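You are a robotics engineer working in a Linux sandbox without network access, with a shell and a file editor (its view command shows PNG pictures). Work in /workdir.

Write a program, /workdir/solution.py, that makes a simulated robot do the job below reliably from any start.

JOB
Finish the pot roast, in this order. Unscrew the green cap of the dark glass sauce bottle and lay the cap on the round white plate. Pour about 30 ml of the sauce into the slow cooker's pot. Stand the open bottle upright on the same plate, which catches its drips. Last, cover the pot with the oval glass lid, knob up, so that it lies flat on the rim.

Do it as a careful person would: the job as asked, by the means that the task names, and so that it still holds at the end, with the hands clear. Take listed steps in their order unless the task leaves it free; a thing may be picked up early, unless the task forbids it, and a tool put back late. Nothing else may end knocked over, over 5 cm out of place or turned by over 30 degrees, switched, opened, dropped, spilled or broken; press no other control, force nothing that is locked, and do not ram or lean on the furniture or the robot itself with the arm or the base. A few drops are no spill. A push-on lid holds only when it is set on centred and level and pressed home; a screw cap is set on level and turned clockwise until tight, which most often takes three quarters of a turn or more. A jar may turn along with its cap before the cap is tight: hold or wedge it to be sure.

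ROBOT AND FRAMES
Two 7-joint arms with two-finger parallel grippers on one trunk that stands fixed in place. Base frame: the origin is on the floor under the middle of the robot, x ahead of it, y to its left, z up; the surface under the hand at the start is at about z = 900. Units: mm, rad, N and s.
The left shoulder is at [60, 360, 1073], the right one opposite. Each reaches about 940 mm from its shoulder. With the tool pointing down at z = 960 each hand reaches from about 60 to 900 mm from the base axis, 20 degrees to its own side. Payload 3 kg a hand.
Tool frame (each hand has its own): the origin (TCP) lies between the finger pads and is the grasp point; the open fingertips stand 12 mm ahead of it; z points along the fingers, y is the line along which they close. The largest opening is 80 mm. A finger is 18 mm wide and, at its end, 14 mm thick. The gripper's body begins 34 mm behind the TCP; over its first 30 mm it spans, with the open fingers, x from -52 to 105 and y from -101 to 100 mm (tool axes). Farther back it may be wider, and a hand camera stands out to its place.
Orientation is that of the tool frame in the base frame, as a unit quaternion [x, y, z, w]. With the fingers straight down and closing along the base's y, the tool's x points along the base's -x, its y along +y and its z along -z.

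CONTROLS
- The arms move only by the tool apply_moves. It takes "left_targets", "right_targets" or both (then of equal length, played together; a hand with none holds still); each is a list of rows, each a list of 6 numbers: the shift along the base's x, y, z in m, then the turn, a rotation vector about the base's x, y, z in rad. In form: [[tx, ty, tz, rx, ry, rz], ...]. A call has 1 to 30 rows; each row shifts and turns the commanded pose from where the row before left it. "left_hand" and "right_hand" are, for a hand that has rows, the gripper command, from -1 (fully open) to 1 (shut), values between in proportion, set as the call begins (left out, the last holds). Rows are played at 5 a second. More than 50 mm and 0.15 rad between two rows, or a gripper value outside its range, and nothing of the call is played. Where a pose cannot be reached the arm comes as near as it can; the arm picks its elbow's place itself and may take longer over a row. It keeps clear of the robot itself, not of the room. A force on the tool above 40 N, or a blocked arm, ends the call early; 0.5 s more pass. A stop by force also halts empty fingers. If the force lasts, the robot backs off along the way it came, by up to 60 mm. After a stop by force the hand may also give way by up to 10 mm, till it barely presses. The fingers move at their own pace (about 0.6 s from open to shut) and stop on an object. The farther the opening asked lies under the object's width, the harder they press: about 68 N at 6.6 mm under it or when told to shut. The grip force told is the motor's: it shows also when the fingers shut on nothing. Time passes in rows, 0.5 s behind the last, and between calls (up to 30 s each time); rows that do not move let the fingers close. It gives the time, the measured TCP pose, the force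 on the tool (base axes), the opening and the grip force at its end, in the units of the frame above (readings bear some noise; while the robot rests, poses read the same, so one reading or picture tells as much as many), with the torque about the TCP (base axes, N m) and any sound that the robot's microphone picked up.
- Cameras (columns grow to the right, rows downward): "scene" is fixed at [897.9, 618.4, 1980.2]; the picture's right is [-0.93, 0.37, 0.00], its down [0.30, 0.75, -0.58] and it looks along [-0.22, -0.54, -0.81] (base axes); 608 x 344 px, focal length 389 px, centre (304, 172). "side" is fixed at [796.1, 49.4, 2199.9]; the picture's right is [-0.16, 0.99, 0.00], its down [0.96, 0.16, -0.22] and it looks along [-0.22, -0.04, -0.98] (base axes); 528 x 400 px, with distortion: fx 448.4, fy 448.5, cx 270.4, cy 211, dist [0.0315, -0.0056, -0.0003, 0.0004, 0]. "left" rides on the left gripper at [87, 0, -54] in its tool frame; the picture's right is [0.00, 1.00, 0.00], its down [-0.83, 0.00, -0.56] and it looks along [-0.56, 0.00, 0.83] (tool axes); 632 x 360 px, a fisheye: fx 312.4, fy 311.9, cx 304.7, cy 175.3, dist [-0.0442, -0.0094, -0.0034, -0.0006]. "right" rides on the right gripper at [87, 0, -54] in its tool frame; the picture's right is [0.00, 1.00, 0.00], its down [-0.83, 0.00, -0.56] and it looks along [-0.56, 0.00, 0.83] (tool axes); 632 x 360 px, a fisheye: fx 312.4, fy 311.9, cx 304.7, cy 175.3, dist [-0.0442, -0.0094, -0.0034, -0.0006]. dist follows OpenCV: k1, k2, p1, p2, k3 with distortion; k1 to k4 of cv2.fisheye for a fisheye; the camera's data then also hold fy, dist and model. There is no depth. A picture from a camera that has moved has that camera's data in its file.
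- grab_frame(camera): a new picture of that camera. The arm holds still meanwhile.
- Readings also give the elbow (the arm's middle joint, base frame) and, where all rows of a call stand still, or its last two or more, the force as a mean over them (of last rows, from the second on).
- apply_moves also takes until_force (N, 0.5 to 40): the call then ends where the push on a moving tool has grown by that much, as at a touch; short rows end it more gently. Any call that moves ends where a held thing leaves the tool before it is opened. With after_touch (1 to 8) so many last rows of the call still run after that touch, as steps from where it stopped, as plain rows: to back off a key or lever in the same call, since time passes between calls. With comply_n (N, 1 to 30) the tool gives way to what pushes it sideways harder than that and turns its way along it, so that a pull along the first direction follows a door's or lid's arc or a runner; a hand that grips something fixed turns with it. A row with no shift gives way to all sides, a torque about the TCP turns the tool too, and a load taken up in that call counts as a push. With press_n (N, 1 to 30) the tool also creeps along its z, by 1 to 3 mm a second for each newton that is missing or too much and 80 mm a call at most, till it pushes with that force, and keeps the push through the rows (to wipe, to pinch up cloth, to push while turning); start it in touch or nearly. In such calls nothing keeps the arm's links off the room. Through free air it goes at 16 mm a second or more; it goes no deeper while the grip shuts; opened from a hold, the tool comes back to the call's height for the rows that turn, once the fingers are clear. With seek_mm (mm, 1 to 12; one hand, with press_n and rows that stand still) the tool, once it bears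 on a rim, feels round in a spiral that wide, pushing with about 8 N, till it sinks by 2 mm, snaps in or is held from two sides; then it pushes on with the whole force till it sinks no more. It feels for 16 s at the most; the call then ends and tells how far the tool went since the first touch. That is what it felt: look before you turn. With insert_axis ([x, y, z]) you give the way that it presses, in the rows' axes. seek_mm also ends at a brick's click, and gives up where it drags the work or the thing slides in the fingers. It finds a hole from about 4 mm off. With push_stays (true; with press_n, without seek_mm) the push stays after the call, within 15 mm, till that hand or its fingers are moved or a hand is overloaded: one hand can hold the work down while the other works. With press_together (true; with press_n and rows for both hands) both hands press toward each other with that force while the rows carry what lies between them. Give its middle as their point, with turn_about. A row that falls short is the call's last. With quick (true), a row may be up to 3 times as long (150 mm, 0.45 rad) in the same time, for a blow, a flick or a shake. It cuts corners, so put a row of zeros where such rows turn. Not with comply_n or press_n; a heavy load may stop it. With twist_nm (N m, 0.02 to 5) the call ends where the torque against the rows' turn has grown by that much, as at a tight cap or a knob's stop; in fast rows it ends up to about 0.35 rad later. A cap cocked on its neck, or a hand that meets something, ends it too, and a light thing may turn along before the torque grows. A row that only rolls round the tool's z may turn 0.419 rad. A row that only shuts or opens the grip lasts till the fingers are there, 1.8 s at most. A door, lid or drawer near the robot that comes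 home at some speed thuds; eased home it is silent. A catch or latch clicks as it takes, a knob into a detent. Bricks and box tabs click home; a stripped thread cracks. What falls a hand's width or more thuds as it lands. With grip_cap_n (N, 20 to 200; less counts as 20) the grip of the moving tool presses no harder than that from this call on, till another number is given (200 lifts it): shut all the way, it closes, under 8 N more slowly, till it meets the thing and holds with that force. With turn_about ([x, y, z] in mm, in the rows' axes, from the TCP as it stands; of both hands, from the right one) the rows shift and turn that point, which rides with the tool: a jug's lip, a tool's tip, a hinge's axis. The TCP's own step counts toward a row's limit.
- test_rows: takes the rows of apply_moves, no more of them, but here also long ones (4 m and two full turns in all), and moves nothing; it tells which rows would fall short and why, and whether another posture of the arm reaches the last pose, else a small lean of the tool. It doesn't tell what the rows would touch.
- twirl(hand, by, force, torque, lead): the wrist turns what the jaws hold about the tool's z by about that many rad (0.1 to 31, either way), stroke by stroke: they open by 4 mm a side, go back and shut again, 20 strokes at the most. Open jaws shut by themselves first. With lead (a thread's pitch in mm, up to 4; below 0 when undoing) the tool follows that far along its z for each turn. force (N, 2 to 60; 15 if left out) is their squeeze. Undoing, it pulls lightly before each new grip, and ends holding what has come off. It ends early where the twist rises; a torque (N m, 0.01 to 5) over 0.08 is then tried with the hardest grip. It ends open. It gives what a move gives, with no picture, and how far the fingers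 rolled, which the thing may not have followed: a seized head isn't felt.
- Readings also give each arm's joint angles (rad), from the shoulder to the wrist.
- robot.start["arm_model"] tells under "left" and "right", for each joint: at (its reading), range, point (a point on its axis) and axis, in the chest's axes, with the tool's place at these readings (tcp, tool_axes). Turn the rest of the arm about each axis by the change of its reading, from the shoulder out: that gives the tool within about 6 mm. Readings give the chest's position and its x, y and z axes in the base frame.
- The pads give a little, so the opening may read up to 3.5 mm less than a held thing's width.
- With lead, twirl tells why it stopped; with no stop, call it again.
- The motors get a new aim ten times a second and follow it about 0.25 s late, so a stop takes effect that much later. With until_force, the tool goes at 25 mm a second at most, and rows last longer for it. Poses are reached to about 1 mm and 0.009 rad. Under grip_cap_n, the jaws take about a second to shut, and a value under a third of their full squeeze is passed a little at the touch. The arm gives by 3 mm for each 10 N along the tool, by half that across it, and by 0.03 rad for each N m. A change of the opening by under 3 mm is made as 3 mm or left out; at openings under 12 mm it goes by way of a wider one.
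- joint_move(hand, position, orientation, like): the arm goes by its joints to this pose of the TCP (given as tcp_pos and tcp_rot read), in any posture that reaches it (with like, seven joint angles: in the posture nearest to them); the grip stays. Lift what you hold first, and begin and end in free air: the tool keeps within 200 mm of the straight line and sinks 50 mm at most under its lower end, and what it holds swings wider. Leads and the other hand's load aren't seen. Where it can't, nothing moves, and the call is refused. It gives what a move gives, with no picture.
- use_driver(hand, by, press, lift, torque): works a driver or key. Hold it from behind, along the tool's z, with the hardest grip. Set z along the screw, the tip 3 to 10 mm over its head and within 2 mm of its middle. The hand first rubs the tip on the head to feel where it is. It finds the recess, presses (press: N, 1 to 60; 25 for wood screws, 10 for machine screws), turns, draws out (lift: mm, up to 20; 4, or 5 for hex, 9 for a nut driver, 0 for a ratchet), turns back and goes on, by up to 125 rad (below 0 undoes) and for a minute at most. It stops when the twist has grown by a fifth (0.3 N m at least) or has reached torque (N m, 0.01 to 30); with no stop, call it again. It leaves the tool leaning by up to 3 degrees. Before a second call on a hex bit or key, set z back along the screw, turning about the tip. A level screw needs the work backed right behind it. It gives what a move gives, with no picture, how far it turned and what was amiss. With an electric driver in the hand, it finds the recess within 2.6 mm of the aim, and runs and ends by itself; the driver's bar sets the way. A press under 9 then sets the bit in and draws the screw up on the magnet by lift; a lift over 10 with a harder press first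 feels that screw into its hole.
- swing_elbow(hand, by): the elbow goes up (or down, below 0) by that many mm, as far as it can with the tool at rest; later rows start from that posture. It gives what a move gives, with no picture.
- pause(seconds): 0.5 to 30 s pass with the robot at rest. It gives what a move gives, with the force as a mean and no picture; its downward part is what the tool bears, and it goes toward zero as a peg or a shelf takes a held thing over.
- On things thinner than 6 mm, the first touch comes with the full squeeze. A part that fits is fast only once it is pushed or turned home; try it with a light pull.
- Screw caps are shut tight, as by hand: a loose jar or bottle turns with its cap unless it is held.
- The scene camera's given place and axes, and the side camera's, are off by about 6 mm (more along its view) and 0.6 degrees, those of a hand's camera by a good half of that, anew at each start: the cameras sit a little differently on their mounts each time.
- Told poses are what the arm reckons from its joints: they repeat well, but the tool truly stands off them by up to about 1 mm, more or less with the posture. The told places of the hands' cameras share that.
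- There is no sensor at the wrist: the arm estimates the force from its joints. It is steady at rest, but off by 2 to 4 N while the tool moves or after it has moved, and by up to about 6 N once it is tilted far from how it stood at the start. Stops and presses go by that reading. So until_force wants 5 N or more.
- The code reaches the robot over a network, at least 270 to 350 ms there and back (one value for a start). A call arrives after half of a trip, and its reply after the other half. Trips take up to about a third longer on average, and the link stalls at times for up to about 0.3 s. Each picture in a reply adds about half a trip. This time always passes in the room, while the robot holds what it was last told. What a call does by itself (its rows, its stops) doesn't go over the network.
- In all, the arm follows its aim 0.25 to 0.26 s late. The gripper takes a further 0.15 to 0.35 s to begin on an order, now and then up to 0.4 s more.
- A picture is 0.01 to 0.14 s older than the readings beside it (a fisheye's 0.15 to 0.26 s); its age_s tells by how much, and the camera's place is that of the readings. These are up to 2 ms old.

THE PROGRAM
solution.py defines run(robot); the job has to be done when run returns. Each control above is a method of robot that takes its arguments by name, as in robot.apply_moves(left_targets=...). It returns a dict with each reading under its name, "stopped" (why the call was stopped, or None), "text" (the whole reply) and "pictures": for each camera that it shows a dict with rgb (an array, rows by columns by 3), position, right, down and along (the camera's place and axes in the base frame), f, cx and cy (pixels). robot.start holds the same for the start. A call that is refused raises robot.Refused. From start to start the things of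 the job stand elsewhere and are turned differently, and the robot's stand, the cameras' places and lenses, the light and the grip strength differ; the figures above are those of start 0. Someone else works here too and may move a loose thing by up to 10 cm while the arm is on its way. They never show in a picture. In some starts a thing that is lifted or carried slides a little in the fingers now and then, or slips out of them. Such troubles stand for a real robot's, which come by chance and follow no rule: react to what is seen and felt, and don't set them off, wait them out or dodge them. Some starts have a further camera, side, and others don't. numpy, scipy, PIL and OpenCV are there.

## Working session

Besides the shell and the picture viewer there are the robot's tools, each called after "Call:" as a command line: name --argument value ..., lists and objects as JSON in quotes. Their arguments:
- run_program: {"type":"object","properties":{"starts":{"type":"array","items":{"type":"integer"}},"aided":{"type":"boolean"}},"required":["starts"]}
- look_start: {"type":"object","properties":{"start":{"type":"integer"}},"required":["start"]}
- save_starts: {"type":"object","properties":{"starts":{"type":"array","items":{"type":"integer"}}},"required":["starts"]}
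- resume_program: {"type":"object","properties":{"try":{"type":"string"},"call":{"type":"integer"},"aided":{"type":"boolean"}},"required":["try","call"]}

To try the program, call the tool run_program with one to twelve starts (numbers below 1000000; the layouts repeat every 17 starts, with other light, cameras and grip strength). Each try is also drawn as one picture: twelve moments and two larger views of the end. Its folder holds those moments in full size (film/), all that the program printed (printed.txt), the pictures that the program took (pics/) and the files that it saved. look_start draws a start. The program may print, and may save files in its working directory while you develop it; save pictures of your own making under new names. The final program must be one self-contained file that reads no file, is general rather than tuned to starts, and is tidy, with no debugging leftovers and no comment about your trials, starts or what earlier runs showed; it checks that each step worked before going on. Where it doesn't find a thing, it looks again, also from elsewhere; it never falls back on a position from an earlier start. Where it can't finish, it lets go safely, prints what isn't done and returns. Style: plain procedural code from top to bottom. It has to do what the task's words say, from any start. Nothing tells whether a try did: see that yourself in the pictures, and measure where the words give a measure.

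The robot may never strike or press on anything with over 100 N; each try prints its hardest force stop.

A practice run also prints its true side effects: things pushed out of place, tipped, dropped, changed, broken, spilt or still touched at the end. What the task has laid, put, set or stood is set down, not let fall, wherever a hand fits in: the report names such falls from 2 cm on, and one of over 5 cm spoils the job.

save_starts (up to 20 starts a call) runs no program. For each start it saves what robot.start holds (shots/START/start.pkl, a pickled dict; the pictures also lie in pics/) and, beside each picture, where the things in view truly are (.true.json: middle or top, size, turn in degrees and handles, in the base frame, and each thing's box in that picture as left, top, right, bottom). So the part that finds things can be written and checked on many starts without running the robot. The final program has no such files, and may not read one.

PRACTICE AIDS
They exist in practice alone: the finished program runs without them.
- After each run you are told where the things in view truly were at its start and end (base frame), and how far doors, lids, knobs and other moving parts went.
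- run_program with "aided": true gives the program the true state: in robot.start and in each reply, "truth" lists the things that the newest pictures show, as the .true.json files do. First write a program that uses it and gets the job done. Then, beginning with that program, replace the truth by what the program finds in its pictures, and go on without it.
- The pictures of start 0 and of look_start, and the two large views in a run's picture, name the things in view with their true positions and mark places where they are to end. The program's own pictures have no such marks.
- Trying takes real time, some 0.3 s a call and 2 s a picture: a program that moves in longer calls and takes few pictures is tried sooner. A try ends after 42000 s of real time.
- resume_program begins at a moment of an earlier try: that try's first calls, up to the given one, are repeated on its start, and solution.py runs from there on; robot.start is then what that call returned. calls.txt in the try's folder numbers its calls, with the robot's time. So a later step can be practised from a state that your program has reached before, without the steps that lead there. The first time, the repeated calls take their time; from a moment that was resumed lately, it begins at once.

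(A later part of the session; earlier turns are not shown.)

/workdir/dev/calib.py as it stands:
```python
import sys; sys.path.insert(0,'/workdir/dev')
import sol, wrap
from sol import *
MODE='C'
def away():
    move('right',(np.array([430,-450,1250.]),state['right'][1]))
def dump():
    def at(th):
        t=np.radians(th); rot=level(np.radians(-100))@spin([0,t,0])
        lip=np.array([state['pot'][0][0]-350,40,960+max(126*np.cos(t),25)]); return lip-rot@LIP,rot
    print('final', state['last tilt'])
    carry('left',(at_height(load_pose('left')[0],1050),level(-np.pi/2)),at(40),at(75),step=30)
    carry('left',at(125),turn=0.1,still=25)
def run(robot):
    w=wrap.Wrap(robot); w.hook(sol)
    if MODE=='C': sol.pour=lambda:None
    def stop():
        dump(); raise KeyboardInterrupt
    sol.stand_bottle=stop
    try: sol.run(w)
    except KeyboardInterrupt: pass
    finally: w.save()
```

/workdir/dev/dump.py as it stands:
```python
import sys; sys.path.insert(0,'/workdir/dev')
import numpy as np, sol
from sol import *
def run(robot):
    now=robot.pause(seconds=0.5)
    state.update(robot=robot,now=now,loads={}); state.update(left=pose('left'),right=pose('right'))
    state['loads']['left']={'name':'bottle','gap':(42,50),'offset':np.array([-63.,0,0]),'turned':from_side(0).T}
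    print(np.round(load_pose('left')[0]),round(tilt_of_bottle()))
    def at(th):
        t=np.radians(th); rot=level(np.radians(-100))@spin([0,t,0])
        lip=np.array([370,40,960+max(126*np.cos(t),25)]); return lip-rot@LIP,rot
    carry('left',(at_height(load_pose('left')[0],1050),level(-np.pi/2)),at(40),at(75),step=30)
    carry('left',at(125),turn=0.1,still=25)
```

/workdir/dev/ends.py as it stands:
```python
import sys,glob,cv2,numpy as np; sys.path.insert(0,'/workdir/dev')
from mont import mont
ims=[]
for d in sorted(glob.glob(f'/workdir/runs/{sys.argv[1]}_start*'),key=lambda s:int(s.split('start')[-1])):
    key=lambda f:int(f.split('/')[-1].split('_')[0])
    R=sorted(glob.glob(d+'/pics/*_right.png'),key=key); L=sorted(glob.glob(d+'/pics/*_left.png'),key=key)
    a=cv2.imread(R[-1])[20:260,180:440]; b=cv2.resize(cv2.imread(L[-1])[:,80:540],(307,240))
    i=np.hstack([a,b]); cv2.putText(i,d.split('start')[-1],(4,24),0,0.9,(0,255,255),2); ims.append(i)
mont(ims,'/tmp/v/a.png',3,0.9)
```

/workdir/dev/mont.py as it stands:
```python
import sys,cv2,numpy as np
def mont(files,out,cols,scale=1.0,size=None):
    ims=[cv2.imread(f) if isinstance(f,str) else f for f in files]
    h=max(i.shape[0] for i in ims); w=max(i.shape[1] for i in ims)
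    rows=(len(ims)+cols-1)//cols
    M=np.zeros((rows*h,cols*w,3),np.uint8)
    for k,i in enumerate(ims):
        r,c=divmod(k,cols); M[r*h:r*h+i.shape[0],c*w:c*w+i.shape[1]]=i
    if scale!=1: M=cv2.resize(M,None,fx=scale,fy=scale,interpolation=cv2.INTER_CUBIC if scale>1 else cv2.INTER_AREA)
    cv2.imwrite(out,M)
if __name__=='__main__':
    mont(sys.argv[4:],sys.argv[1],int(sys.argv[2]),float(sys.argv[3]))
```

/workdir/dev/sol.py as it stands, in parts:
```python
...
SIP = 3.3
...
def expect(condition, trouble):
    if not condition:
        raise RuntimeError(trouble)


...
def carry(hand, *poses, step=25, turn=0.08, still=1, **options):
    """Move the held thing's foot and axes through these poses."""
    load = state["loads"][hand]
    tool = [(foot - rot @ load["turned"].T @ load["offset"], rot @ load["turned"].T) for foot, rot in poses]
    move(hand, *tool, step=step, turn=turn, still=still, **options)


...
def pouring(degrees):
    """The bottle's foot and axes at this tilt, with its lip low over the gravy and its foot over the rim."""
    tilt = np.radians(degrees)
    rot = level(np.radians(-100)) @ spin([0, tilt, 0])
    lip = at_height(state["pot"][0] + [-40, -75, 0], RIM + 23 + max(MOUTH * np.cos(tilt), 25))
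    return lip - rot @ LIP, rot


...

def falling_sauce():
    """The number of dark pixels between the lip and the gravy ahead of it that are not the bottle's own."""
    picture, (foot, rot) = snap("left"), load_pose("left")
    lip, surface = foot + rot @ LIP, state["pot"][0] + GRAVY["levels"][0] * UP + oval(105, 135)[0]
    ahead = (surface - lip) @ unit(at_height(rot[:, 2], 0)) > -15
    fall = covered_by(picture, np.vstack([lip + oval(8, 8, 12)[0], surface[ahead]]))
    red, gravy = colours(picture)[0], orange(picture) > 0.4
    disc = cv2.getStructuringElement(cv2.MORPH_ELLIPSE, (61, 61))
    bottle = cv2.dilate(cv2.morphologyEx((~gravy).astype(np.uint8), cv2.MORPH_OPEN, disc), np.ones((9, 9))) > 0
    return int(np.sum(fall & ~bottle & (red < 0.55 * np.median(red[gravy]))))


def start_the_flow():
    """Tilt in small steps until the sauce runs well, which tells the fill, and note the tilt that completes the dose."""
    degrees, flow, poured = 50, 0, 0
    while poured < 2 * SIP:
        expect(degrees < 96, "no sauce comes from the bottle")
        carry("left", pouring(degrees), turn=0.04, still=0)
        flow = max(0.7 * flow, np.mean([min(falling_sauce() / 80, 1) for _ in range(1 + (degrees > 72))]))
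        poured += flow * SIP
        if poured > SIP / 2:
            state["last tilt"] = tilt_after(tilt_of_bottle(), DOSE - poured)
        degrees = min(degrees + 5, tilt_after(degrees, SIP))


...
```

```bash
cd /workdir; python3 - <<'E'
p='/workdir/dev/sol.py'; s=open(p).read()
old=s[s.index('    degrees, flow, poured = 50, 0, 0'):s.index('        if poured > SIP / 2:')]
new='''    degrees, poured = 50, 0
    while poured < 2 * SIP:
        expect(degrees < 96, "no sauce comes from the bottle")
        carry("left", pouring(degrees), turn=0.04, still=0)
        poured += SIP * np.mean([flow_of_sauce() for _ in range(2 if degrees > 72 else 1)])
'''
s=s.replace(old,new)
old='''def falling_sauce():
    """The number of dark pixels between the lip and the gravy ahead of it that are not the bottle's own."""
'''
new='''def flow_of_sauce():
    """From 0 to 1 for a full stream, by the dark pixels between lip and gravy that are not the bottle's own."""
'''
assert old in s; s=s.replace(old,new)
old='''    return int(np.sum(fall & ~bottle & (red < 0.55 * np.median(red[gravy]))))
'''
new='''    return min(np.sum(fall & ~bottle & (red < 0.55 * np.median(red[gravy]))) / 100, 1)
'''
assert old in s; s=s.replace(old,new)
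open(p,'w').write(s)
E
sed -n '/^# The sauce/,/^def stand_bottle/p' dev/sol.py; python3 -m pyflakes dev/sol.py 2>&1 | head; awk 'length>125' dev/sol.py | wc -l; grep -n "falling_sauce\|first_drops" dev/*.py | grep -v sol_v | head; cp dev/sol.py solution.py
```

```text
# The sauce

def pouring(degrees):
    """The bottle's foot and axes at this tilt, with its lip low over the gravy and its foot over the rim."""
    tilt = np.radians(degrees)
    rot = level(np.radians(-100)) @ spin([0, tilt, 0])
    lip = at_height(state["pot"][0] + [-40, -75, 0], RIM + 23 + max(MOUTH * np.cos(tilt), 25))
    return lip - rot @ LIP, rot


def tilt_of_bottle():
    return np.degrees(np.arccos(np.clip(load_pose("left")[1][2, 2], -1, 1)))


def tilt_after(degrees, amount):
    """The tilt at which the bottle holds this much less than at the tilt given."""
    return np.interp(amount - np.interp(degrees, TILTS, HOLDS), np.negative(HOLDS), TILTS)


def flow_of_sauce():
    """From 0 to 1 for a full stream, by the dark pixels between lip and gravy that are not the bottle's own."""
    picture, (foot, rot) = snap("left"), load_pose("left")
    lip, surface = foot + rot @ LIP, state["pot"][0] + GRAVY["levels"][0] * UP + oval(105, 135)[0]
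    ahead = (surface - lip) @ unit(at_height(rot[:, 2], 0)) > -15
    fall = covered_by(picture, np.vstack([lip + oval(8, 8, 12)[0], surface[ahead]]))
    red, gravy = colours(picture)[0], orange(picture) > 0.4
    disc = cv2.getStructuringElement(cv2.MORPH_ELLIPSE, (61, 61))
    bottle = cv2.dilate(cv2.morphologyEx((~gravy).astype(np.uint8), cv2.MORPH_OPEN, disc), np.ones((9, 9))) > 0
    return min(np.sum(fall & ~bottle & (red < 0.55 * np.median(red[gravy]))) / 100, 1)


def start_the_flow():
    """Tilt in small steps until the sauce runs well, which tells the fill, and note the tilt that completes the dose."""
    degrees, poured = 50, 0
    while poured < 2 * SIP:
        expect(degrees < 96, "no sauce comes from the bottle")
        carry("left", pouring(degrees), turn=0.04, still=0)
        poured += SIP * np.mean([flow_of_sauce() for _ in range(2 if degrees > 72 else 1)])
        if poured > SIP / 2:
            state["last tilt"] = tilt_after(tilt_of_bottle(), DOSE - poured)
        degrees = min(degrees + 5, tilt_after(degrees, SIP))


def pour():
    take_bottle()
    foot, rot = load_pose("left")
    carry("left", (at_height(foot, 1150), rot), pouring(25), pouring(40), step=30)
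    try:
        see_bottle_in_hand()
        check_pot(snap("left"))
        if state["last tilt"] is None:
            start_the_flow()
        else:
            carry("left", pouring(60), pouring(tilt_after(state["last tilt"], -DOSE)), turn=0.04)
        carry("left", pouring(state["last tilt"]), turn=0.015, still=20)
    finally:
        if "left" in state["loads"]:
            carry("left", *[pouring(min(degrees, tilt_of_bottle())) for degrees in (60, 45, 25)], step=30, turn=0.1, still=0)
    carry("left", *[(at_height(resting_place("bottle"), z), level(-np.pi / 2)) for z in (1150, COUNTER + 20)], step=30)


def stand_bottle():
python3.13: No module named pyflakes
2
dev/pourseq.py:9:        c=falling_sauce(); sol.snap=s; n=max(n,c)
dev/pourseq.py:20:sol.tilt_to_first_drops=first
dev/wrap.py:43:        for n in ('neck_in_hand','boss_in_hand','find_bottle','find_cap','cap_is_on','tilt_to_first_drops'): spy(n)
dev/wrap.py:44:        spy('falling_sauce',lambda r:f'{r} at {sol.tilt_of_bottle():.2f}')
```

```bash
cd /workdir; sed -i "s/,'tilt_to_first_drops')/)/; s/spy('falling_sauce'/spy('flow_of_sauce'/" dev/wrap.py; cp dev/sol.py dev/sol_v4.py; cmp dev/sol.py solution.py && echo same
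```

```text
same
```

Call:
run_program --starts '[51,52,53,54,55,56,57,58,59,60]'

```text
start 51: the program ran to its end; ended at 409 s after 243 calls; force stops 0; side effects: none; picture: runs/039_start51/film.png
truly, at the start (base frame, mm): browning sauce bottle middle [507.0, 220.0, 963.0], turned -44.0 degrees; side plate middle [450.0, -194.0, 910.0], turned 1.0 degrees; slow cooker pot middle [800.0, 200.0, 1036.0], turned -90.0 degrees; glass lid middle [792.0, -246.0, 938.0], turned -2.0 degrees; pot rim top [800.0, 200.0, 1092.0], turned -90.0 degrees; bottle cap middle [507.0, 220.0, 1021.0], turned -44.0 degrees
truly, at the end (base frame, mm): browning sauce bottle middle [432.0, -195.0, 969.0], turned -59.0 degrees; side plate middle [450.0, -194.0, 910.0], turned 1.0 degrees; slow cooker pot middle [800.0, 200.0, 1036.0], turned -90.0 degrees; glass lid middle [800.0, 200.0, 1131.0], turned 90.0 degrees; pot rim top [800.0, 200.0, 1092.0], turned -90.0 degrees
truly, parts that move: heat dial turns from -60 (shut) to 60 (open) degrees: -60 at the start, -60 to -60 on the way, -60 at the end; crockery cupboard drawer slides from 0 (shut) to 475 (open) mm: 0 at the start, 0 to 0 on the way, 0 at the end; timer key slides from 0 (shut) to 2 (open) mm: -0 at the start, -0 to -0 on the way, -0 at the end; clear key slides from 0 (shut) to 2 (open) mm: -0 at the start, -0 to -0 on the way, -0 at the end
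Trying to cover the pot: the lid is no longer where it lay
Done

start 52: the program ran to its end; ended at 411 s after 253 calls; force stops 0; side effects: none; picture: runs/039_start52/film.png
truly, at the start (base frame, mm): browning sauce bottle middle [517.0, 292.0, 963.0], turned -144.0 degrees; side plate middle [470.0, -374.0, 910.0], turned 168.0 degrees; slow cooker pot middle [800.0, 150.0, 1036.0], turned -90.0 degrees; glass lid middle [792.0, -296.0, 938.0], turned -2.0 degrees; pot rim top [800.0, 150.0, 1092.0], turned -90.0 degrees; bottle cap middle [517.0, 292.0, 1021.0], turned -144.0 degrees; onion piece middle [744.0, 132.0, 1066.0], turned -128.0 degrees; onion piece middle [719.0, 154.0, 1066.0], turned -6.0 degrees
truly, at the end (base frame, mm): browning sauce bottle middle [452.0, -377.0, 969.0], turned -137.0 degrees; side plate middle [470.0, -374.0, 910.0], turned 168.0 degrees; slow cooker pot middle [800.0, 150.0, 1036.0], turned -90.0 degrees; glass lid middle [801.0, 151.0, 1131.0], turned 88.0 degrees; pot rim top [800.0, 150.0, 1092.0], turned -90.0 degrees; bottle cap middle [506.0, -374.0, 914.0], turned 25.0 degrees
truly, parts that move: heat dial turns from -60 (shut) to 60 (open) degrees: -60 at the start, -60 to -60 on the way, -60 at the end; crockery cupboard drawer slides from 0 (shut) to 475 (open) mm: 0 at the start, 0 to 0 on the way, 0 at the end; dial turns from 0 (shut) to 355 (open) degrees: 0 at the start, 0 to 0 on the way, 0 at the end; timer key slides from 0 (shut) to 2 (open) mm: -0 at the start, -0 to -0 on the way, -0 at the end; clear key slides from 0 (shut) to 2 (open) mm: -0 at the start, -0 to -0 on the way, -0 at the end
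Trying to fetch the lid: the lid is no longer where it lay
Done

start 53: the program ran to its end; ended at 365 s after 237 calls; force stops 0; side effects: none; picture: runs/039_start53/film.png
truly, at the start (base frame, mm): browning sauce bottle middle [342.0, 216.0, 963.0], turned 129.0 degrees; side plate middle [389.0, -235.0, 910.0], turned 0.0 degrees; slow cooker pot middle [700.0, 150.0, 1036.0], turned -90.0 degrees; glass lid middle [692.0, -296.0, 938.0], turned -2.0 degrees; pot rim top [700.0, 150.0, 1092.0], turned -90.0 degrees; onion piece middle [624.0, 227.0, 1065.0], turned -162.0 degrees; onion piece middle [619.0, 154.0, 1066.0], turned -6.0 degrees; onion piece middle [678.0, 279.0, 1066.0], turned -82.0 degrees; onion piece middle [644.0, 132.0, 1066.0], turned -128.0 degrees; onion piece middle [658.0, 90.0, 1065.0], turned -114.0 degrees; onion piece middle [643.0, 35.0, 1066.0], turned -67.0 degrees; carrot slice middle [770.0, 218.0, 1064.0], turned -58.0 degrees; beef roast middle [699.0, 175.0, 1026.0], turned -91.0 degrees; bottle cap middle [342.0, 216.0, 1021.0], turned 129.0 degrees; heat dial middle [536.0, 195.0, 972.0], turned to -60.0 degrees (shut -60.0, open 60.0); onion piece middle [746.0, 73.0, 1065.0], turned -45.0 degrees
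truly, at the end (base frame, mm): browning sauce bottle middle [371.0, -235.0, 969.0], turned 138.0 degrees; side plate middle [389.0, -235.0, 910.0], turned 0.0 degrees; slow cooker pot middle [700.0, 150.0, 1036.0], turned -90.0 degrees; glass lid middle [700.0, 149.0, 1131.0], turned 90.0 degrees; pot rim top [700.0, 150.0, 1092.0], turned -90.0 degrees; onion piece middle [645.0, 264.0, 1066.0], turned -8.0 degrees; onion piece middle [657.0, 274.0, 1067.0], turned -21.0 degrees; onion piece middle [631.0, 249.0, 1067.0], turned -30.0 degrees; onion piece middle [647.0, 252.0, 1065.0], turned -1.0 degrees; onion piece middle [678.0, 279.0, 1067.0], turned -82.0 degrees; onion piece middle [624.0, 227.0, 1066.0], turned -162.0 degrees; onion piece middle [702.0, 285.0, 1067.0], turned -29.0 degrees; onion piece middle [673.0, 247.0, 1067.0], turned -43.0 degrees
truly, parts that move: heat dial turns from -60 (shut) to 60 (open) degrees: -60 at the start, -60 to -60 on the way, -60 at the end; timer key slides from 0 (shut) to 2 (open) mm: -0 at the start, -0 to -0 on the way, -0 at the end; clear key slides from 0 (shut) to 2 (open) mm: -0 at the start, -0 to -0 on the way, -0 at the end
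Done

start 54: the program ran to its end; ended at 370 s after 237 calls; force stops 0; side effects: none; picture: runs/039_start54/film.png
truly, at the start (base frame, mm): browning sauce bottle middle [457.0, 241.0, 963.0], turned -90.0 degrees; side plate middle [439.0, -207.0, 910.0], turned -86.0 degrees; slow cooker pot middle [750.0, 200.0, 1036.0], turned -90.0 degrees; glass lid middle [742.0, -246.0, 938.0], turned -2.0 degrees; pot rim top [750.0, 200.0, 1092.0], turned -90.0 degrees; bottle cap middle [457.0, 241.0, 1021.0], turned -90.0 degrees; onion piece middle [669.0, 204.0, 1066.0], turned -6.0 degrees; onion piece middle [674.0, 277.0, 1065.0], turned -162.0 degrees; onion piece middle [694.0, 182.0, 1066.0], turned -128.0 degrees
truly, at the end (base frame, mm): browning sauce bottle middle [420.0, -209.0, 969.0], turned -100.0 degrees; side plate middle [439.0, -207.0, 910.0], turned -86.0 degrees; slow cooker pot middle [750.0, 200.0, 1036.0], turned -90.0 degrees; glass lid middle [751.0, 200.0, 1131.0], turned 90.0 degrees; pot rim top [750.0, 200.0, 1092.0], turned -90.0 degrees; onion piece middle [681.0, 299.0, 1067.0], turned -31.0 degrees; onion piece middle [695.0, 314.0, 1066.0], turned -8.0 degrees; onion piece middle [707.0, 324.0, 1066.0], turned -21.0 degrees; onion piece middle [674.0, 277.0, 1066.0], turned -162.0 degrees; onion piece middle [697.0, 302.0, 1066.0], turned -2.0 degrees; onion piece middle [728.0, 329.0, 1067.0], turned -82.0 degrees
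truly, parts that move: heat dial turns from -60 (shut) to 60 (open) degrees: -60 at the start, -60 to -60 on the way, -60 at the end; timer key slides from 0 (shut) to 2 (open) mm: -0 at the start, -0 to -0 on the way, -0 at the end; clear key slides from 0 (shut) to 2 (open) mm: -0 at the start, -0 to -0 on the way, -0 at the end
Done

start 55: the program ran to its end; ended at 385 s after 237 calls; force stops 0; side effects: none; picture: runs/039_start55/film.png
truly, at the start (base frame, mm): browning sauce bottle middle [348.0, 218.0, 963.0], turned 70.0 degrees; side plate middle [415.0, -133.0, 910.0], turned 1.0 degrees; slow cooker pot middle [750.0, 200.0, 1036.0], turned -90.0 degrees; glass lid middle [742.0, -246.0, 938.0], turned -2.0 degrees; pot rim top [750.0, 200.0, 1092.0], turned -90.0 degrees; bottle cap middle [348.0, 218.0, 1021.0], turned 70.0 degrees; onion piece middle [669.0, 204.0, 1066.0], turned -6.0 degrees
truly, at the end (base frame, mm): browning sauce bottle middle [399.0, -135.0, 969.0], turned 78.0 degrees; side plate middle [415.0, -133.0, 910.0], turned 1.0 degrees; slow cooker pot middle [750.0, 200.0, 1036.0], turned -90.0 degrees; glass lid middle [750.0, 199.0, 1131.0], turned 90.0 degrees; pot rim top [750.0, 200.0, 1092.0], turned -90.0 degrees; onion piece middle [681.0, 299.0, 1067.0], turned -30.0 degrees; onion piece middle [695.0, 314.0, 1066.0], turned -9.0 degrees; onion piece middle [707.0, 324.0, 1067.0], turned -20.0 degrees; onion piece middle [674.0, 277.0, 1066.0], turned -162.0 degrees; onion piece middle [697.0, 302.0, 1066.0], turned -2.0 degrees; onion piece middle [728.0, 329.0, 1067.0], turned -82.0 degrees
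truly, parts that move: heat dial turns from -60 (shut) to 60 (open) degrees: -60 at the start, -60 to -60 on the way, -60 at the end; clear key slides from 0 (shut) to 2 (open) mm: -0 at the start, -0 to -0 on the way, -0 at the end; timer key slides from 0 (shut) to 2 (open) mm: -0 at the start, -0 to -0 on the way, -0 at the end
Done

start 56: the program ran to its end; ended at 356 s after 228 calls; force stops 0; side effects: none; picture: runs/039_start56/film.png
truly, at the start (base frame, mm): browning sauce bottle middle [351.0, 83.0, 963.0], turned -97.0 degrees; side plate middle [415.0, -251.0, 910.0], turned -145.0 degrees; slow cooker pot middle [750.0, 150.0, 1036.0], turned -90.0 degrees; glass lid middle [742.0, -296.0, 938.0], turned -2.0 degrees; pot rim top [750.0, 150.0, 1092.0], turned -90.0 degrees; onion piece middle [669.0, 154.0, 1066.0], turned -6.0 degrees; bottle cap middle [351.0, 83.0, 1021.0], turned -97.0 degrees; onion piece middle [674.0, 227.0, 1065.0], turned -162.0 degrees; onion piece middle [694.0, 132.0, 1066.0], turned -128.0 degrees; onion piece middle [728.0, 279.0, 1066.0], turned -82.0 degrees; heat dial middle [586.0, 195.0, 972.0], turned to -60.0 degrees (shut -60.0, open 60.0)
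truly, at the end (base frame, mm): browning sauce bottle middle [397.0, -256.0, 969.0], turned -86.0 degrees; side plate middle [415.0, -251.0, 910.0], turned -145.0 degrees; slow cooker pot middle [750.0, 150.0, 1036.0], turned -90.0 degrees; glass lid middle [751.0, 149.0, 1131.0], turned 89.0 degrees; pot rim top [750.0, 150.0, 1092.0], turned -90.0 degrees; onion piece middle [681.0, 249.0, 1067.0], turned -27.0 degrees; onion piece middle [695.0, 264.0, 1066.0], turned -9.0 degrees
truly, parts that move: heat dial turns from -60 (shut) to 60 (open) degrees: -60 at the start, -60 to -60 on the way, -60 at the end; crockery cupboard drawer slides from 0 (shut) to 475 (open) mm: 0 at the start, 0 to 0 on the way, 0 at the end; timer key slides from 0 (shut) to 2 (open) mm: -0 at the start, -0 to -0 on the way, -0 at the end; clear key slides from 0 (shut) to 2 (open) mm: -0 at the start, -0 to -0 on the way, -0 at the end
Done

start 57: the program ran to its end; ended at 370 s after 240 calls; force stops 0; side effects: none; picture: runs/039_start57/film.png
truly, at the start (base frame, mm): browning sauce bottle middle [440.0, 158.0, 963.0], turned -112.0 degrees; side plate middle [414.0, -164.0, 910.0], turned -129.0 degrees; slow cooker pot middle [750.0, 100.0, 1036.0], turned -90.0 degrees; glass lid middle [742.0, -346.0, 938.0], turned -2.0 degrees; pot rim top [750.0, 100.0, 1092.0], turned -90.0 degrees; onion piece middle [695.0, 214.0, 1065.0], turned -9.0 degrees; onion piece middle [674.0, 177.0, 1065.0], turned -162.0 degrees; onion piece middle [728.0, 229.0, 1066.0], turned -82.0 degrees; onion piece middle [723.0, 197.0, 1067.0], turned -43.0 degrees; onion piece middle [669.0, 104.0, 1066.0], turned -6.0 degrees; bottle cap middle [440.0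, 158.0, 1021.0], turned -112.0 degrees; onion piece middle [694.0, 82.0, 1066.0], turned -128.0 degrees; heat dial middle [586.0, 145.0, 972.0], turned to -60.0 degrees (shut -60.0, open 60.0); carrot slice middle [820.0, 169.0, 1064.0], turned -58.0 degrees; onion piece middle [708.0, 40.0, 1065.0], turned -114.0 degrees; beef roast middle [749.0, 125.0, 1026.0], turned -91.0 degrees
truly, at the end (base frame, mm): browning sauce bottle middle [395.0, -167.0, 969.0], turned -107.0 degrees; side plate middle [414.0, -164.0, 910.0], turned -129.0 degrees; slow cooker pot middle [750.0, 100.0, 1036.0], turned -90.0 degrees; glass lid middle [752.0, 100.0, 1131.0], turned 90.0 degrees; pot rim top [750.0, 100.0, 1092.0], turned -90.0 degrees
truly, parts that move: heat dial turns from -60 (shut) to 60 (open) degrees: -60 at the start, -60 to -60 on the way, -60 at the end; clear key slides from 0 (shut) to 2 (open) mm: -0 at the start, -0 to -0 on the way, -0 at the end; timer key slides from 0 (shut) to 2 (open) mm: -0 at the start, -0 to -0 on the way, -0 at the end
Done

start 58: the program ran to its end; ended at 369 s after 225 calls; force stops 0; side effects: none; picture: runs/039_start58/film.png
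truly, at the start (base frame, mm): browning sauce bottle middle [434.0, 246.0, 963.0], turned -159.0 degrees; side plate middle [461.0, -101.0, 910.0], turned 89.0 degrees; slow cooker pot middle [750.0, 150.0, 1036.0], turned -90.0 degrees; glass lid middle [742.0, -296.0, 938.0], turned -2.0 degrees; pot rim top [750.0, 150.0, 1092.0], turned -90.0 degrees; bottle cap middle [434.0, 246.0, 1021.0], turned -159.0 degrees; onion piece middle [674.0, 227.0, 1065.0], turned -162.0 degrees; onion piece middle [669.0, 154.0, 1066.0], turned -6.0 degrees; onion piece middle [728.0, 279.0, 1066.0], turned -82.0 degrees; heat dial middle [586.0, 195.0, 972.0], turned to -60.0 degrees (shut -60.0, open 60.0); onion piece middle [694.0, 132.0, 1066.0], turned -128.0 degrees
truly, at the end (base frame, mm): browning sauce bottle middle [444.0, -105.0, 969.0], turned -163.0 degrees; side plate middle [461.0, -101.0, 910.0], turned 89.0 degrees; slow cooker pot middle [750.0, 150.0, 1036.0], turned -90.0 degrees; glass lid middle [751.0, 148.0, 1131.0], turned 90.0 degrees; pot rim top [750.0, 150.0, 1092.0], turned -90.0 degrees
truly, parts that move: heat dial turns from -60 (shut) to 60 (open) degrees: -60 at the start, -60 to -60 on the way, -60 at the end; clear key slides from 0 (shut) to 2 (open) mm: -0 at the start, -0 to -0 on the way, -0 at the end; timer key slides from 0 (shut) to 2 (open) mm: -0 at the start, -0 to -0 on the way, -0 at the end
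Done

start 59: the program ran to its end; ended at 376 s after 240 calls; force stops 0; side effects: none; picture: runs/039_start59/film.png
truly, at the start (base frame, mm): browning sauce bottle middle [395.0, 227.0, 963.0], turned -27.0 degrees; side plate middle [358.0, -192.0, 910.0], turned 92.0 degrees; slow cooker pot middle [700.0, 200.0, 1036.0], turned -90.0 degrees; glass lid middle [692.0, -246.0, 938.0], turned -2.0 degrees; pot rim top [700.0, 200.0, 1092.0], turned -90.0 degrees; onion piece middle [624.0, 277.0, 1065.0], turned -162.0 degrees; onion piece middle [645.0, 314.0, 1065.0], turned -9.0 degrees; onion piece middle [619.0, 204.0, 1066.0], turned -6.0 degrees; onion piece middle [678.0, 329.0, 1066.0], turned -82.0 degrees; onion piece middle [644.0, 182.0, 1066.0], turned -128.0 degrees; onion piece middle [658.0, 140.0, 1065.0], turned -114.0 degrees; bottle cap middle [395.0, 227.0, 1021.0], turned -27.0 degrees; onion piece middle [643.0, 85.0, 1066.0], turned -67.0 degrees; carrot slice middle [770.0, 269.0, 1064.0], turned -58.0 degrees; beef roast middle [699.0, 225.0, 1026.0], turned -91.0 degrees; heat dial middle [536.0, 245.0, 972.0], turned to -60.0 degrees (shut -60.0, open 60.0)
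truly, at the end (base frame, mm): browning sauce bottle middle [345.0, -195.0, 969.0], turned -32.0 degrees; side plate middle [358.0, -192.0, 910.0], turned 92.0 degrees; slow cooker pot middle [700.0, 200.0, 1036.0], turned -90.0 degrees; glass lid middle [700.0, 198.0, 1131.0], turned 90.0 degrees; pot rim top [700.0, 200.0, 1092.0], turned -90.0 degrees; onion piece middle [631.0, 299.0, 1067.0], turned -27.0 degrees; onion piece middle [645.0, 314.0, 1066.0], turned -9.0 degrees; onion piece middle [657.0, 324.0, 1067.0], turned -20.0 degrees; onion piece middle [647.0, 302.0, 1065.0], turned -1.0 degrees; onion piece middle [624.0, 277.0, 1066.0], turned -162.0 degrees; onion piece middle [678.0, 329.0, 1067.0], turned -82.0 degrees; onion piece middle [673.0, 297.0, 1067.0], turned -43.0 degrees; onion piece middle [702.0, 335.0, 1066.0], turned -29.0 degrees; onion piece middle [721.0, 332.0, 1066.0], turned -143.0 degrees; onion piece middle [619.0, 204.0, 1066.0], turned -6.0 degrees
truly, parts that move: heat dial turns from -60 (shut) to 60 (open) degrees: -60 at the start, -60 to -60 on the way, -60 at the end; timer key slides from 0 (shut) to 2 (open) mm: -0 at the start, -0 to -0 on the way, -0 at the end; clear key slides from 0 (shut) to 2 (open) mm: -0 at the start, -0 to -0 on the way, -0 at the end
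Trying to cover the pot: the lid is no longer where it lay
Done

start 60: the program ran to its end; ended at 444 s after 272 calls; force stops 0; side effects: none; picture: runs/039_start60/film.png
truly, at the start (base frame, mm): browning sauce bottle middle [553.0, -61.0, 963.0], turned -175.0 degrees; side plate middle [378.0, -167.0, 910.0], turned 108.0 degrees; slow cooker pot middle [750.0, 100.0, 1036.0], turned -90.0 degrees; glass lid middle [742.0, -346.0, 938.0], turned -2.0 degrees; pot rim top [750.0, 100.0, 1092.0], turned -90.0 degrees; bottle cap middle [553.0, -61.0, 1021.0], turned -175.0 degrees; onion piece middle [669.0, 104.0, 1066.0], turned -6.0 degrees; onion piece middle [674.0, 177.0, 1065.0], turned -162.0 degrees; onion piece middle [694.0, 82.0, 1066.0], turned -128.0 degrees; onion piece middle [728.0, 229.0, 1066.0], turned -82.0 degrees; heat dial middle [586.0, 145.0, 972.0], turned to -60.0 degrees (shut -60.0, open 60.0)
truly, at the end (base frame, mm): browning sauce bottle middle [362.0, -170.0, 969.0], turned -175.0 degrees; side plate middle [378.0, -167.0, 910.0], turned 108.0 degrees; slow cooker pot middle [750.0, 100.0, 1036.0], turned -90.0 degrees; glass lid middle [752.0, 99.0, 1131.0], turned 90.0 degrees; pot rim top [750.0, 100.0, 1092.0], turned -90.0 degrees
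truly, parts that move: heat dial turns from -60 (shut) to 60 (open) degrees: -60 at the start, -60 to -60 on the way, -60 at the end; clear key slides from 0 (shut) to 2 (open) mm: -0 at the start, -0 to -0 on the way, -0 at the end; timer key slides from 0 (shut) to 2 (open) mm: -0 at the start, -0 to -0 on the way, -0 at the end
Trying to unscrew the cap: the bottle is no longer where it was
Done
```

```bash
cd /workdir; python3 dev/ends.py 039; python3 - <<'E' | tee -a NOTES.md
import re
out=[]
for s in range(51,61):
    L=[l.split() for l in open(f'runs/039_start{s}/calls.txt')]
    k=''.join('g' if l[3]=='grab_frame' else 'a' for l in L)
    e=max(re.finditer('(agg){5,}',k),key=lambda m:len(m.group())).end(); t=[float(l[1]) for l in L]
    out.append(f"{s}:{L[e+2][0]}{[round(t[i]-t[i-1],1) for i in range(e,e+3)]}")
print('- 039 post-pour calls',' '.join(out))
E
```

```text
- 039 post-pour calls 51:155[6.3, 3.5, 4.9] 52:167[6.2, 3.5, 4.7] 53:164[6.2, 3.4, 4.6] 54:164[6.2, 3.4, 4.8] 55:164[6.3, 3.5, 4.8] 56:155[6.2, 3.4, 4.6] 57:167[6.2, 3.4, 4.6] 58:152[6.1, 3.3, 4.7] 59:152[5.9, 3.2, 4.8] 60:199[6.2, 3.5, 4.6]
```

View /tmp/v/a.png

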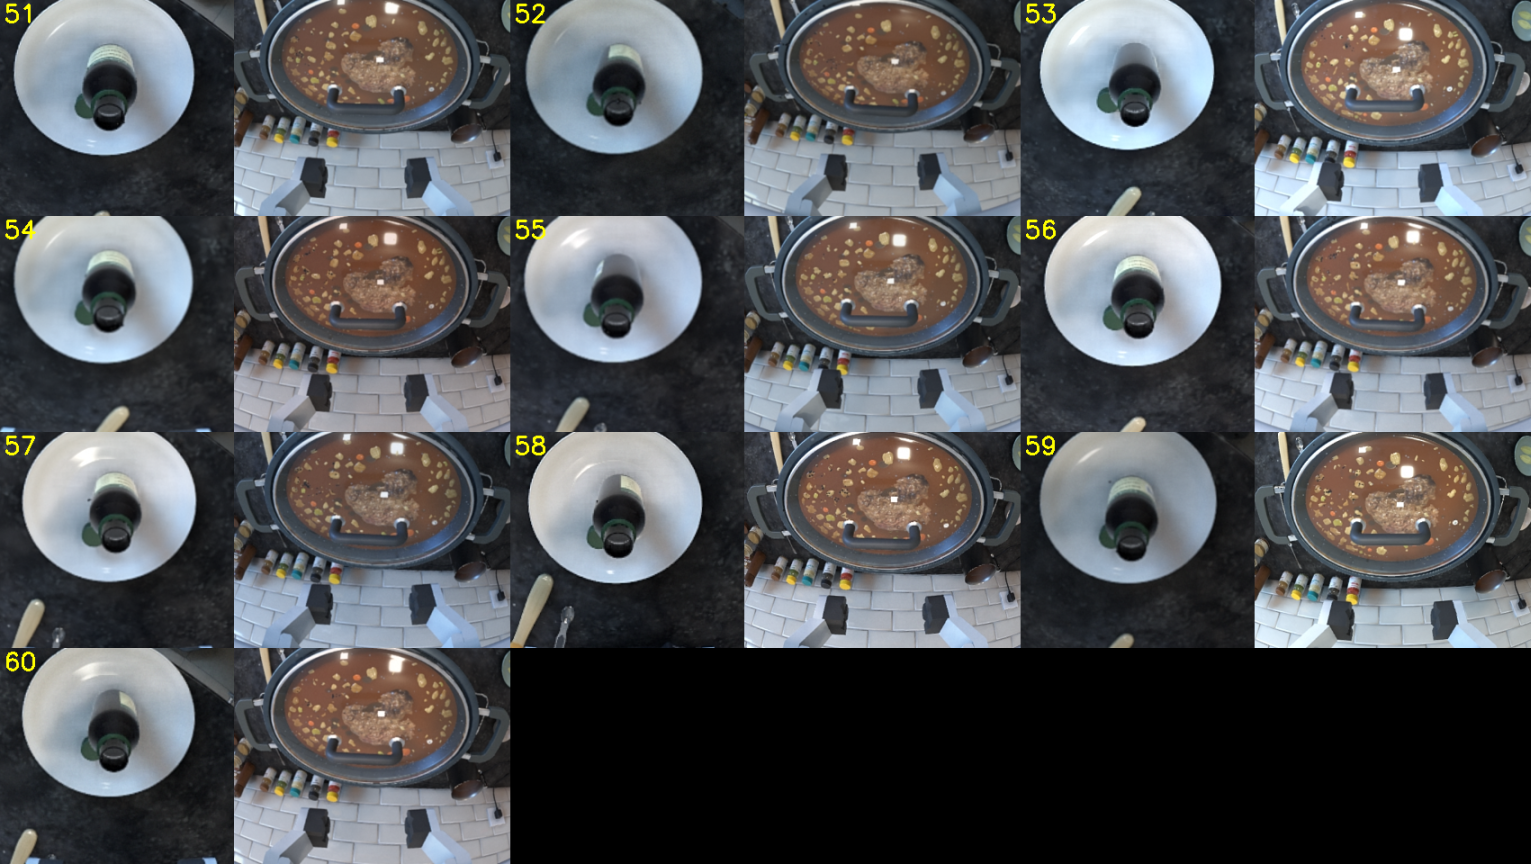

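```bash
cd /workdir; cp dev/dump.py solution.py
```

```text
(no output)
```

Call:
resume_program --try "039_start51" --call 155 --aided true

```text
start 51: the program ran to its end; ended at 252 s after 4 calls; force stops 0; side effects: browning tipped; spilled 49 ml or g; browning is still touched; something was spilt; picture: runs/040_start51/film.png
truly, at the start (base frame, mm): browning sauce bottle middle [507.0, 220.0, 963.0], turned -44.0 degrees; side plate middle [450.0, -194.0, 910.0], turned 1.0 degrees; slow cooker pot middle [800.0, 200.0, 1036.0], turned -90.0 degrees; glass lid middle [792.0, -246.0, 938.0], turned -2.0 degrees; pot rim top [800.0, 200.0, 1092.0], turned -90.0 degrees; bottle cap middle [507.0, 220.0, 1021.0], turned -44.0 degrees
truly, at the end (base frame, mm): browning sauce bottle middle [379.0, 89.0, 1031.0], turned 34.0 degrees; side plate middle [450.0, -194.0, 910.0], turned 1.0 degrees; slow cooker pot middle [800.0, 200.0, 1036.0], turned -90.0 degrees; glass lid middle [792.0, -246.0, 938.0], turned -2.0 degrees; pot rim top [800.0, 200.0, 1092.0], turned -90.0 degrees; heat dial middle [636.0, 245.0, 972.0], turned to -60.0 degrees (shut -60.0, open 60.0); bottle cap middle [488.0, -194.0, 914.0], turned 100.0 degrees; onion piece middle [719.0, 204.0, 1066.0], turned -6.0 degrees; onion piece middle [744.0, 182.0, 1067.0], turned -128.0 degrees; onion piece middle [758.0, 142.0, 1066.0], turned -130.0 degrees; onion piece middle [724.0, 277.0, 1066.0], turned -162.0 degrees; oval measuring spoon middle [756.0, -16.0, 904.0], turned -168.0 degrees; slow cooker middle [794.0, 200.0, 991.0], turned -90.0 degrees; onion piece middle [808.0, 68.0, 1066.0], turned -150.0 degrees; onion piece middle [745.0, 314.0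, 1066.0], turned -9.0 degrees; beef roast middle [799.0, 225.0, 1026.0], turned -91.0 degrees
truly, parts that move: heat dial turns from -60 (shut) to 60 (open) degrees: -60 at the start, -60 to -60 on the way, -60 at the end; crockery cupboard drawer slides from 0 (shut) to 475 (open) mm: 0 at the start, 0 to 0 on the way, 0 at the end
[480.  30. 922.] 0
```

Call:
resume_program --try "039_start52" --call 167 --aided true

```text
start 52: the program ran to its end; ended at 261 s after 4 calls; force stops 0; side effects: browning tipped; spilled 36 ml or g; browning is still touched; something was spilt; picture: runs/041_start52/film.png
truly, at the start (base frame, mm): browning sauce bottle middle [517.0, 292.0, 963.0], turned -144.0 degrees; side plate middle [470.0, -374.0, 910.0], turned 168.0 degrees; slow cooker pot middle [800.0, 150.0, 1036.0], turned -90.0 degrees; glass lid middle [792.0, -296.0, 938.0], turned -2.0 degrees; pot rim top [800.0, 150.0, 1092.0], turned -90.0 degrees; bottle cap middle [517.0, 292.0, 1021.0], turned -144.0 degrees; onion piece middle [744.0, 132.0, 1066.0], turned -128.0 degrees; onion piece middle [719.0, 154.0, 1066.0], turned -6.0 degrees
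truly, at the end (base frame, mm): browning sauce bottle middle [378.0, 89.0, 1031.0], turned 141.0 degrees; side plate middle [470.0, -374.0, 910.0], turned 168.0 degrees; slow cooker pot middle [800.0, 150.0, 1036.0], turned -90.0 degrees; glass lid middle [792.0, -296.0, 938.0], turned -2.0 degrees; pot rim top [800.0, 150.0, 1092.0], turned -90.0 degrees; heat dial middle [636.0, 195.0, 972.0], turned to -60.0 degrees (shut -60.0, open 60.0); onion piece middle [719.0, 154.0, 1066.0], turned -6.0 degrees; slow cooker middle [794.0, 150.0, 991.0], turned -90.0 degrees; oval measuring spoon middle [756.0, -66.0, 904.0], turned -168.0 degrees; beef roast middle [799.0, 175.0, 1026.0], turned -91.0 degrees
truly, parts that move: heat dial turns from -60 (shut) to 60 (open) degrees: -60 at the start, -60 to -60 on the way, -60 at the end; crockery cupboard drawer slides from 0 (shut) to 475 (open) mm: 0 at the start, 0 to 0 on the way, 0 at the end; dial turns from 0 (shut) to 355 (open) degrees: 0 at the start, 0 to 0 on the way, 0 at the end
[480.  30. 925.] 0
```

Call:
resume_program --try "039_start53" --call 164 --aided true

```text
start 53: the program ran to its end; ended at 243 s after 4 calls; force stops 0; side effects: browning tipped; spilled 35 ml or g; browning is still touched; something was spilt; picture: runs/042_start53/film.png
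truly, at the start (base frame, mm): browning sauce bottle middle [342.0, 216.0, 963.0], turned 129.0 degrees; side plate middle [389.0, -235.0, 910.0], turned 0.0 degrees; slow cooker pot middle [700.0, 150.0, 1036.0], turned -90.0 degrees; glass lid middle [692.0, -296.0, 938.0], turned -2.0 degrees; pot rim top [700.0, 150.0, 1092.0], turned -90.0 degrees; onion piece middle [624.0, 227.0, 1065.0], turned -162.0 degrees; onion piece middle [619.0, 154.0, 1066.0], turned -6.0 degrees; onion piece middle [678.0, 279.0, 1066.0], turned -82.0 degrees; onion piece middle [644.0, 132.0, 1066.0], turned -128.0 degrees; onion piece middle [658.0, 90.0, 1065.0], turned -114.0 degrees; onion piece middle [643.0, 35.0, 1066.0], turned -67.0 degrees; carrot slice middle [770.0, 218.0, 1064.0], turned -58.0 degrees; beef roast middle [699.0, 175.0, 1026.0], turned -91.0 degrees; bottle cap middle [342.0, 216.0, 1021.0], turned 129.0 degrees; heat dial middle [536.0, 195.0, 972.0], turned to -60.0 degrees (shut -60.0, open 60.0); onion piece middle [746.0, 73.0, 1065.0], turned -45.0 degrees
truly, at the end (base frame, mm): browning sauce bottle middle [378.0, 89.0, 1031.0], turned -163.0 degrees; side plate middle [389.0, -235.0, 910.0], turned 0.0 degrees; slow cooker pot middle [700.0, 150.0, 1036.0], turned -90.0 degrees; glass lid middle [692.0, -296.0, 938.0], turned -2.0 degrees; pot rim top [700.0, 150.0, 1092.0], turned -90.0 degrees; heat dial middle [536.0, 195.0, 972.0], turned to -60.0 degrees (shut -60.0, open 60.0); onion piece middle [619.0, 154.0, 1066.0], turned -6.0 degrees; onion piece middle [644.0, 132.0, 1067.0], turned -128.0 degrees; onion piece middle [643.0, 34.0, 1066.0], turned -64.0 degrees; onion piece middle [651.0, 95.0, 1066.0], turned -108.0 degrees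; onion piece middle [624.0, 227.0, 1066.0], turned -162.0 degrees; slow cooker middle [694.0, 150.0, 991.0], turned -90.0 degrees; beef roast middle [699.0, 175.0, 1026.0], turned -91.0 degrees; onion piece middle [708.0, 18.0, 1066.0], turned -150.0 degrees; oval measuring spoon middle [656.0, -66.0, 904.0], turned -168.0 degrees; bottle cap middle [426.0, -238.0, 914.0], turned -52.0 degrees
truly, parts that move: heat dial turns from -60 (shut) to 60 (open) degrees: -60 at the start, -60 to -60 on the way, -60 at the end; crockery cupboard drawer slides from 0 (shut) to 475 (open) mm: 0 at the start, 0 to 0 on the way, 0 at the end
[380.  30. 923.] 0
```

Call:
resume_program --try "039_start54" --call 164 --aided true

```text
start 54: the program ran to its end; ended at 249 s after 4 calls; force stops 0; side effects: browning tipped; spilled 46 ml or g; browning is still touched; something was spilt; picture: runs/043_start54/film.png
truly, at the start (base frame, mm): browning sauce bottle middle [457.0, 241.0, 963.0], turned -90.0 degrees; side plate middle [439.0, -207.0, 910.0], turned -86.0 degrees; slow cooker pot middle [750.0, 200.0, 1036.0], turned -90.0 degrees; glass lid middle [742.0, -246.0, 938.0], turned -2.0 degrees; pot rim top [750.0, 200.0, 1092.0], turned -90.0 degrees; bottle cap middle [457.0, 241.0, 1021.0], turned -90.0 degrees; onion piece middle [669.0, 204.0, 1066.0], turned -6.0 degrees; onion piece middle [674.0, 277.0, 1065.0], turned -162.0 degrees; onion piece middle [694.0, 182.0, 1066.0], turned -128.0 degrees
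truly, at the end (base frame, mm): browning sauce bottle middle [378.0, 88.0, 1031.0], turned 98.0 degrees; side plate middle [439.0, -207.0, 910.0], turned -86.0 degrees; slow cooker pot middle [750.0, 200.0, 1036.0], turned -90.0 degrees; glass lid middle [742.0, -246.0, 938.0], turned -2.0 degrees; pot rim top [750.0, 200.0, 1092.0], turned -90.0 degrees; heat dial middle [586.0, 245.0, 972.0], turned to -60.0 degrees (shut -60.0, open 60.0); onion piece middle [669.0, 204.0, 1066.0], turned -6.0 degrees; onion piece middle [694.0, 82.0, 1067.0], turned -37.0 degrees; bottle cap middle [476.0, -207.0, 914.0], turned 106.0 degrees; onion piece middle [694.0, 182.0, 1067.0], turned -128.0 degrees; onion piece middle [708.0, 143.0, 1066.0], turned -43.0 degrees; onion piece middle [674.0, 277.0, 1066.0], turned -162.0 degrees; oval measuring spoon middle [706.0, -16.0, 904.0], turned -168.0 degrees; onion piece middle [759.0, 67.0, 1066.0], turned -149.0 degrees; slow cooker middle [744.0, 200.0, 991.0], turned -90.0 degrees; onion piece middle [776.0, 85.0, 1066.0], turned -87.0 degrees
truly, parts that move: heat dial turns from -60 (shut) to 60 (open) degrees: -60 at the start, -60 to -60 on the way, -60 at the end; crockery cupboard drawer slides from 0 (shut) to 475 (open) mm: 0 at the start, 0 to 0 on the way, 0 at the end
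[430.  30. 922.] 0
```

Call:
resume_program --try "039_start55" --call 164 --aided true

```text
start 55: the program ran to its end; ended at 256 s after 4 calls; force stops 0; side effects: browning tipped; spilled 33 ml or g; browning is still touched; something was spilt; picture: runs/044_start55/film.png
truly, at the start (base frame, mm): browning sauce bottle middle [348.0, 218.0, 963.0], turned 70.0 degrees; side plate middle [415.0, -133.0, 910.0], turned 1.0 degrees; slow cooker pot middle [750.0, 200.0, 1036.0], turned -90.0 degrees; glass lid middle [742.0, -246.0, 938.0], turned -2.0 degrees; pot rim top [750.0, 200.0, 1092.0], turned -90.0 degrees; bottle cap middle [348.0, 218.0, 1021.0], turned 70.0 degrees; onion piece middle [669.0, 204.0, 1066.0], turned -6.0 degrees
truly, at the end (base frame, mm): browning sauce bottle middle [379.0, 89.0, 1031.0], turned -81.0 degrees; side plate middle [415.0, -133.0, 910.0], turned 1.0 degrees; slow cooker pot middle [750.0, 200.0, 1036.0], turned -90.0 degrees; glass lid middle [742.0, -246.0, 938.0], turned -2.0 degrees; pot rim top [750.0, 200.0, 1092.0], turned -90.0 degrees; bottle cap middle [455.0, -134.0, 914.0], turned -112.0 degrees; heat dial middle [586.0, 245.0, 972.0], turned to -60.0 degrees (shut -60.0, open 60.0); onion piece middle [669.0, 204.0, 1067.0], turned -6.0 degrees; oval measuring spoon middle [706.0, -16.0, 904.0], turned -168.0 degrees; slow cooker middle [744.0, 200.0, 991.0], turned -90.0 degrees; beef roast middle [749.0, 225.0, 1026.0], turned -91.0 degrees; wooden spoon middle [738.0, -80.0, 908.0], turned 1.0 degrees; onion piece middle [818.0, 134.0, 1067.0], turned -35.0 degrees
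truly, parts that move: heat dial turns from -60 (shut) to 60 (open) degrees: -60 at the start, -60 to -60 on the way, -60 at the end; crockery cupboard drawer slides from 0 (shut) to 475 (open) mm: 0 at the start, 0 to 0 on the way, 0 at the end
[430.  32. 924.] 0
```

Call:
resume_program --try "039_start56" --call 155 --aided true

```text
start 56: the program ran to its end; ended at 235 s after 4 calls; force stops 0; side effects: browning tipped; spilled 56 ml or g; browning is still touched; something was spilt; picture: runs/045_start56/film.png
truly, at the start (base frame, mm): browning sauce bottle middle [351.0, 83.0, 963.0], turned -97.0 degrees; side plate middle [415.0, -251.0, 910.0], turned -145.0 degrees; slow cooker pot middle [750.0, 150.0, 1036.0], turned -90.0 degrees; glass lid middle [742.0, -296.0, 938.0], turned -2.0 degrees; pot rim top [750.0, 150.0, 1092.0], turned -90.0 degrees; onion piece middle [669.0, 154.0, 1066.0], turned -6.0 degrees; bottle cap middle [351.0, 83.0, 1021.0], turned -97.0 degrees; onion piece middle [674.0, 227.0, 1065.0], turned -162.0 degrees; onion piece middle [694.0, 132.0, 1066.0], turned -128.0 degrees; onion piece middle [728.0, 279.0, 1066.0], turned -82.0 degrees; heat dial middle [586.0, 195.0, 972.0], turned to -60.0 degrees (shut -60.0, open 60.0)
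truly, at the end (base frame, mm): browning sauce bottle middle [378.0, 88.0, 1032.0], turned 72.0 degrees; side plate middle [415.0, -251.0, 910.0], turned -145.0 degrees; slow cooker pot middle [750.0, 150.0, 1036.0], turned -90.0 degrees; glass lid middle [742.0, -296.0, 938.0], turned -2.0 degrees; pot rim top [750.0, 150.0, 1092.0], turned -90.0 degrees; heat dial middle [586.0, 195.0, 972.0], turned to -60.0 degrees (shut -60.0, open 60.0); onion piece middle [669.0, 154.0, 1066.0], turned -6.0 degrees; onion piece middle [694.0, 132.0, 1067.0], turned -128.0 degrees; onion piece middle [674.0, 227.0, 1066.0], turned -162.0 degrees; bottle cap middle [454.0, -252.0, 914.0], turned 74.0 degrees; slow cooker middle [744.0, 150.0, 991.0], turned -90.0 degrees; oval measuring spoon middle [706.0, -66.0, 904.0], turned -168.0 degrees; onion piece middle [723.0, 247.0, 1067.0], turned -43.0 degrees; beef roast middle [749.0, 175.0, 1026.0], turned -91.0 degrees; onion piece middle [758.0, 18.0, 1066.0], turned -150.0 degrees; onion piece middle [728.0, 279.0, 1067.0], turned -82.0 degrees
truly, parts that move: heat dial turns from -60 (shut) to 60 (open) degrees: -60 at the start, -60 to -60 on the way, -60 at the end; crockery cupboard drawer slides from 0 (shut) to 475 (open) mm: 0 at the start, 0 to 0 on the way, 0 at the end
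[429.  29. 923.] 0
```

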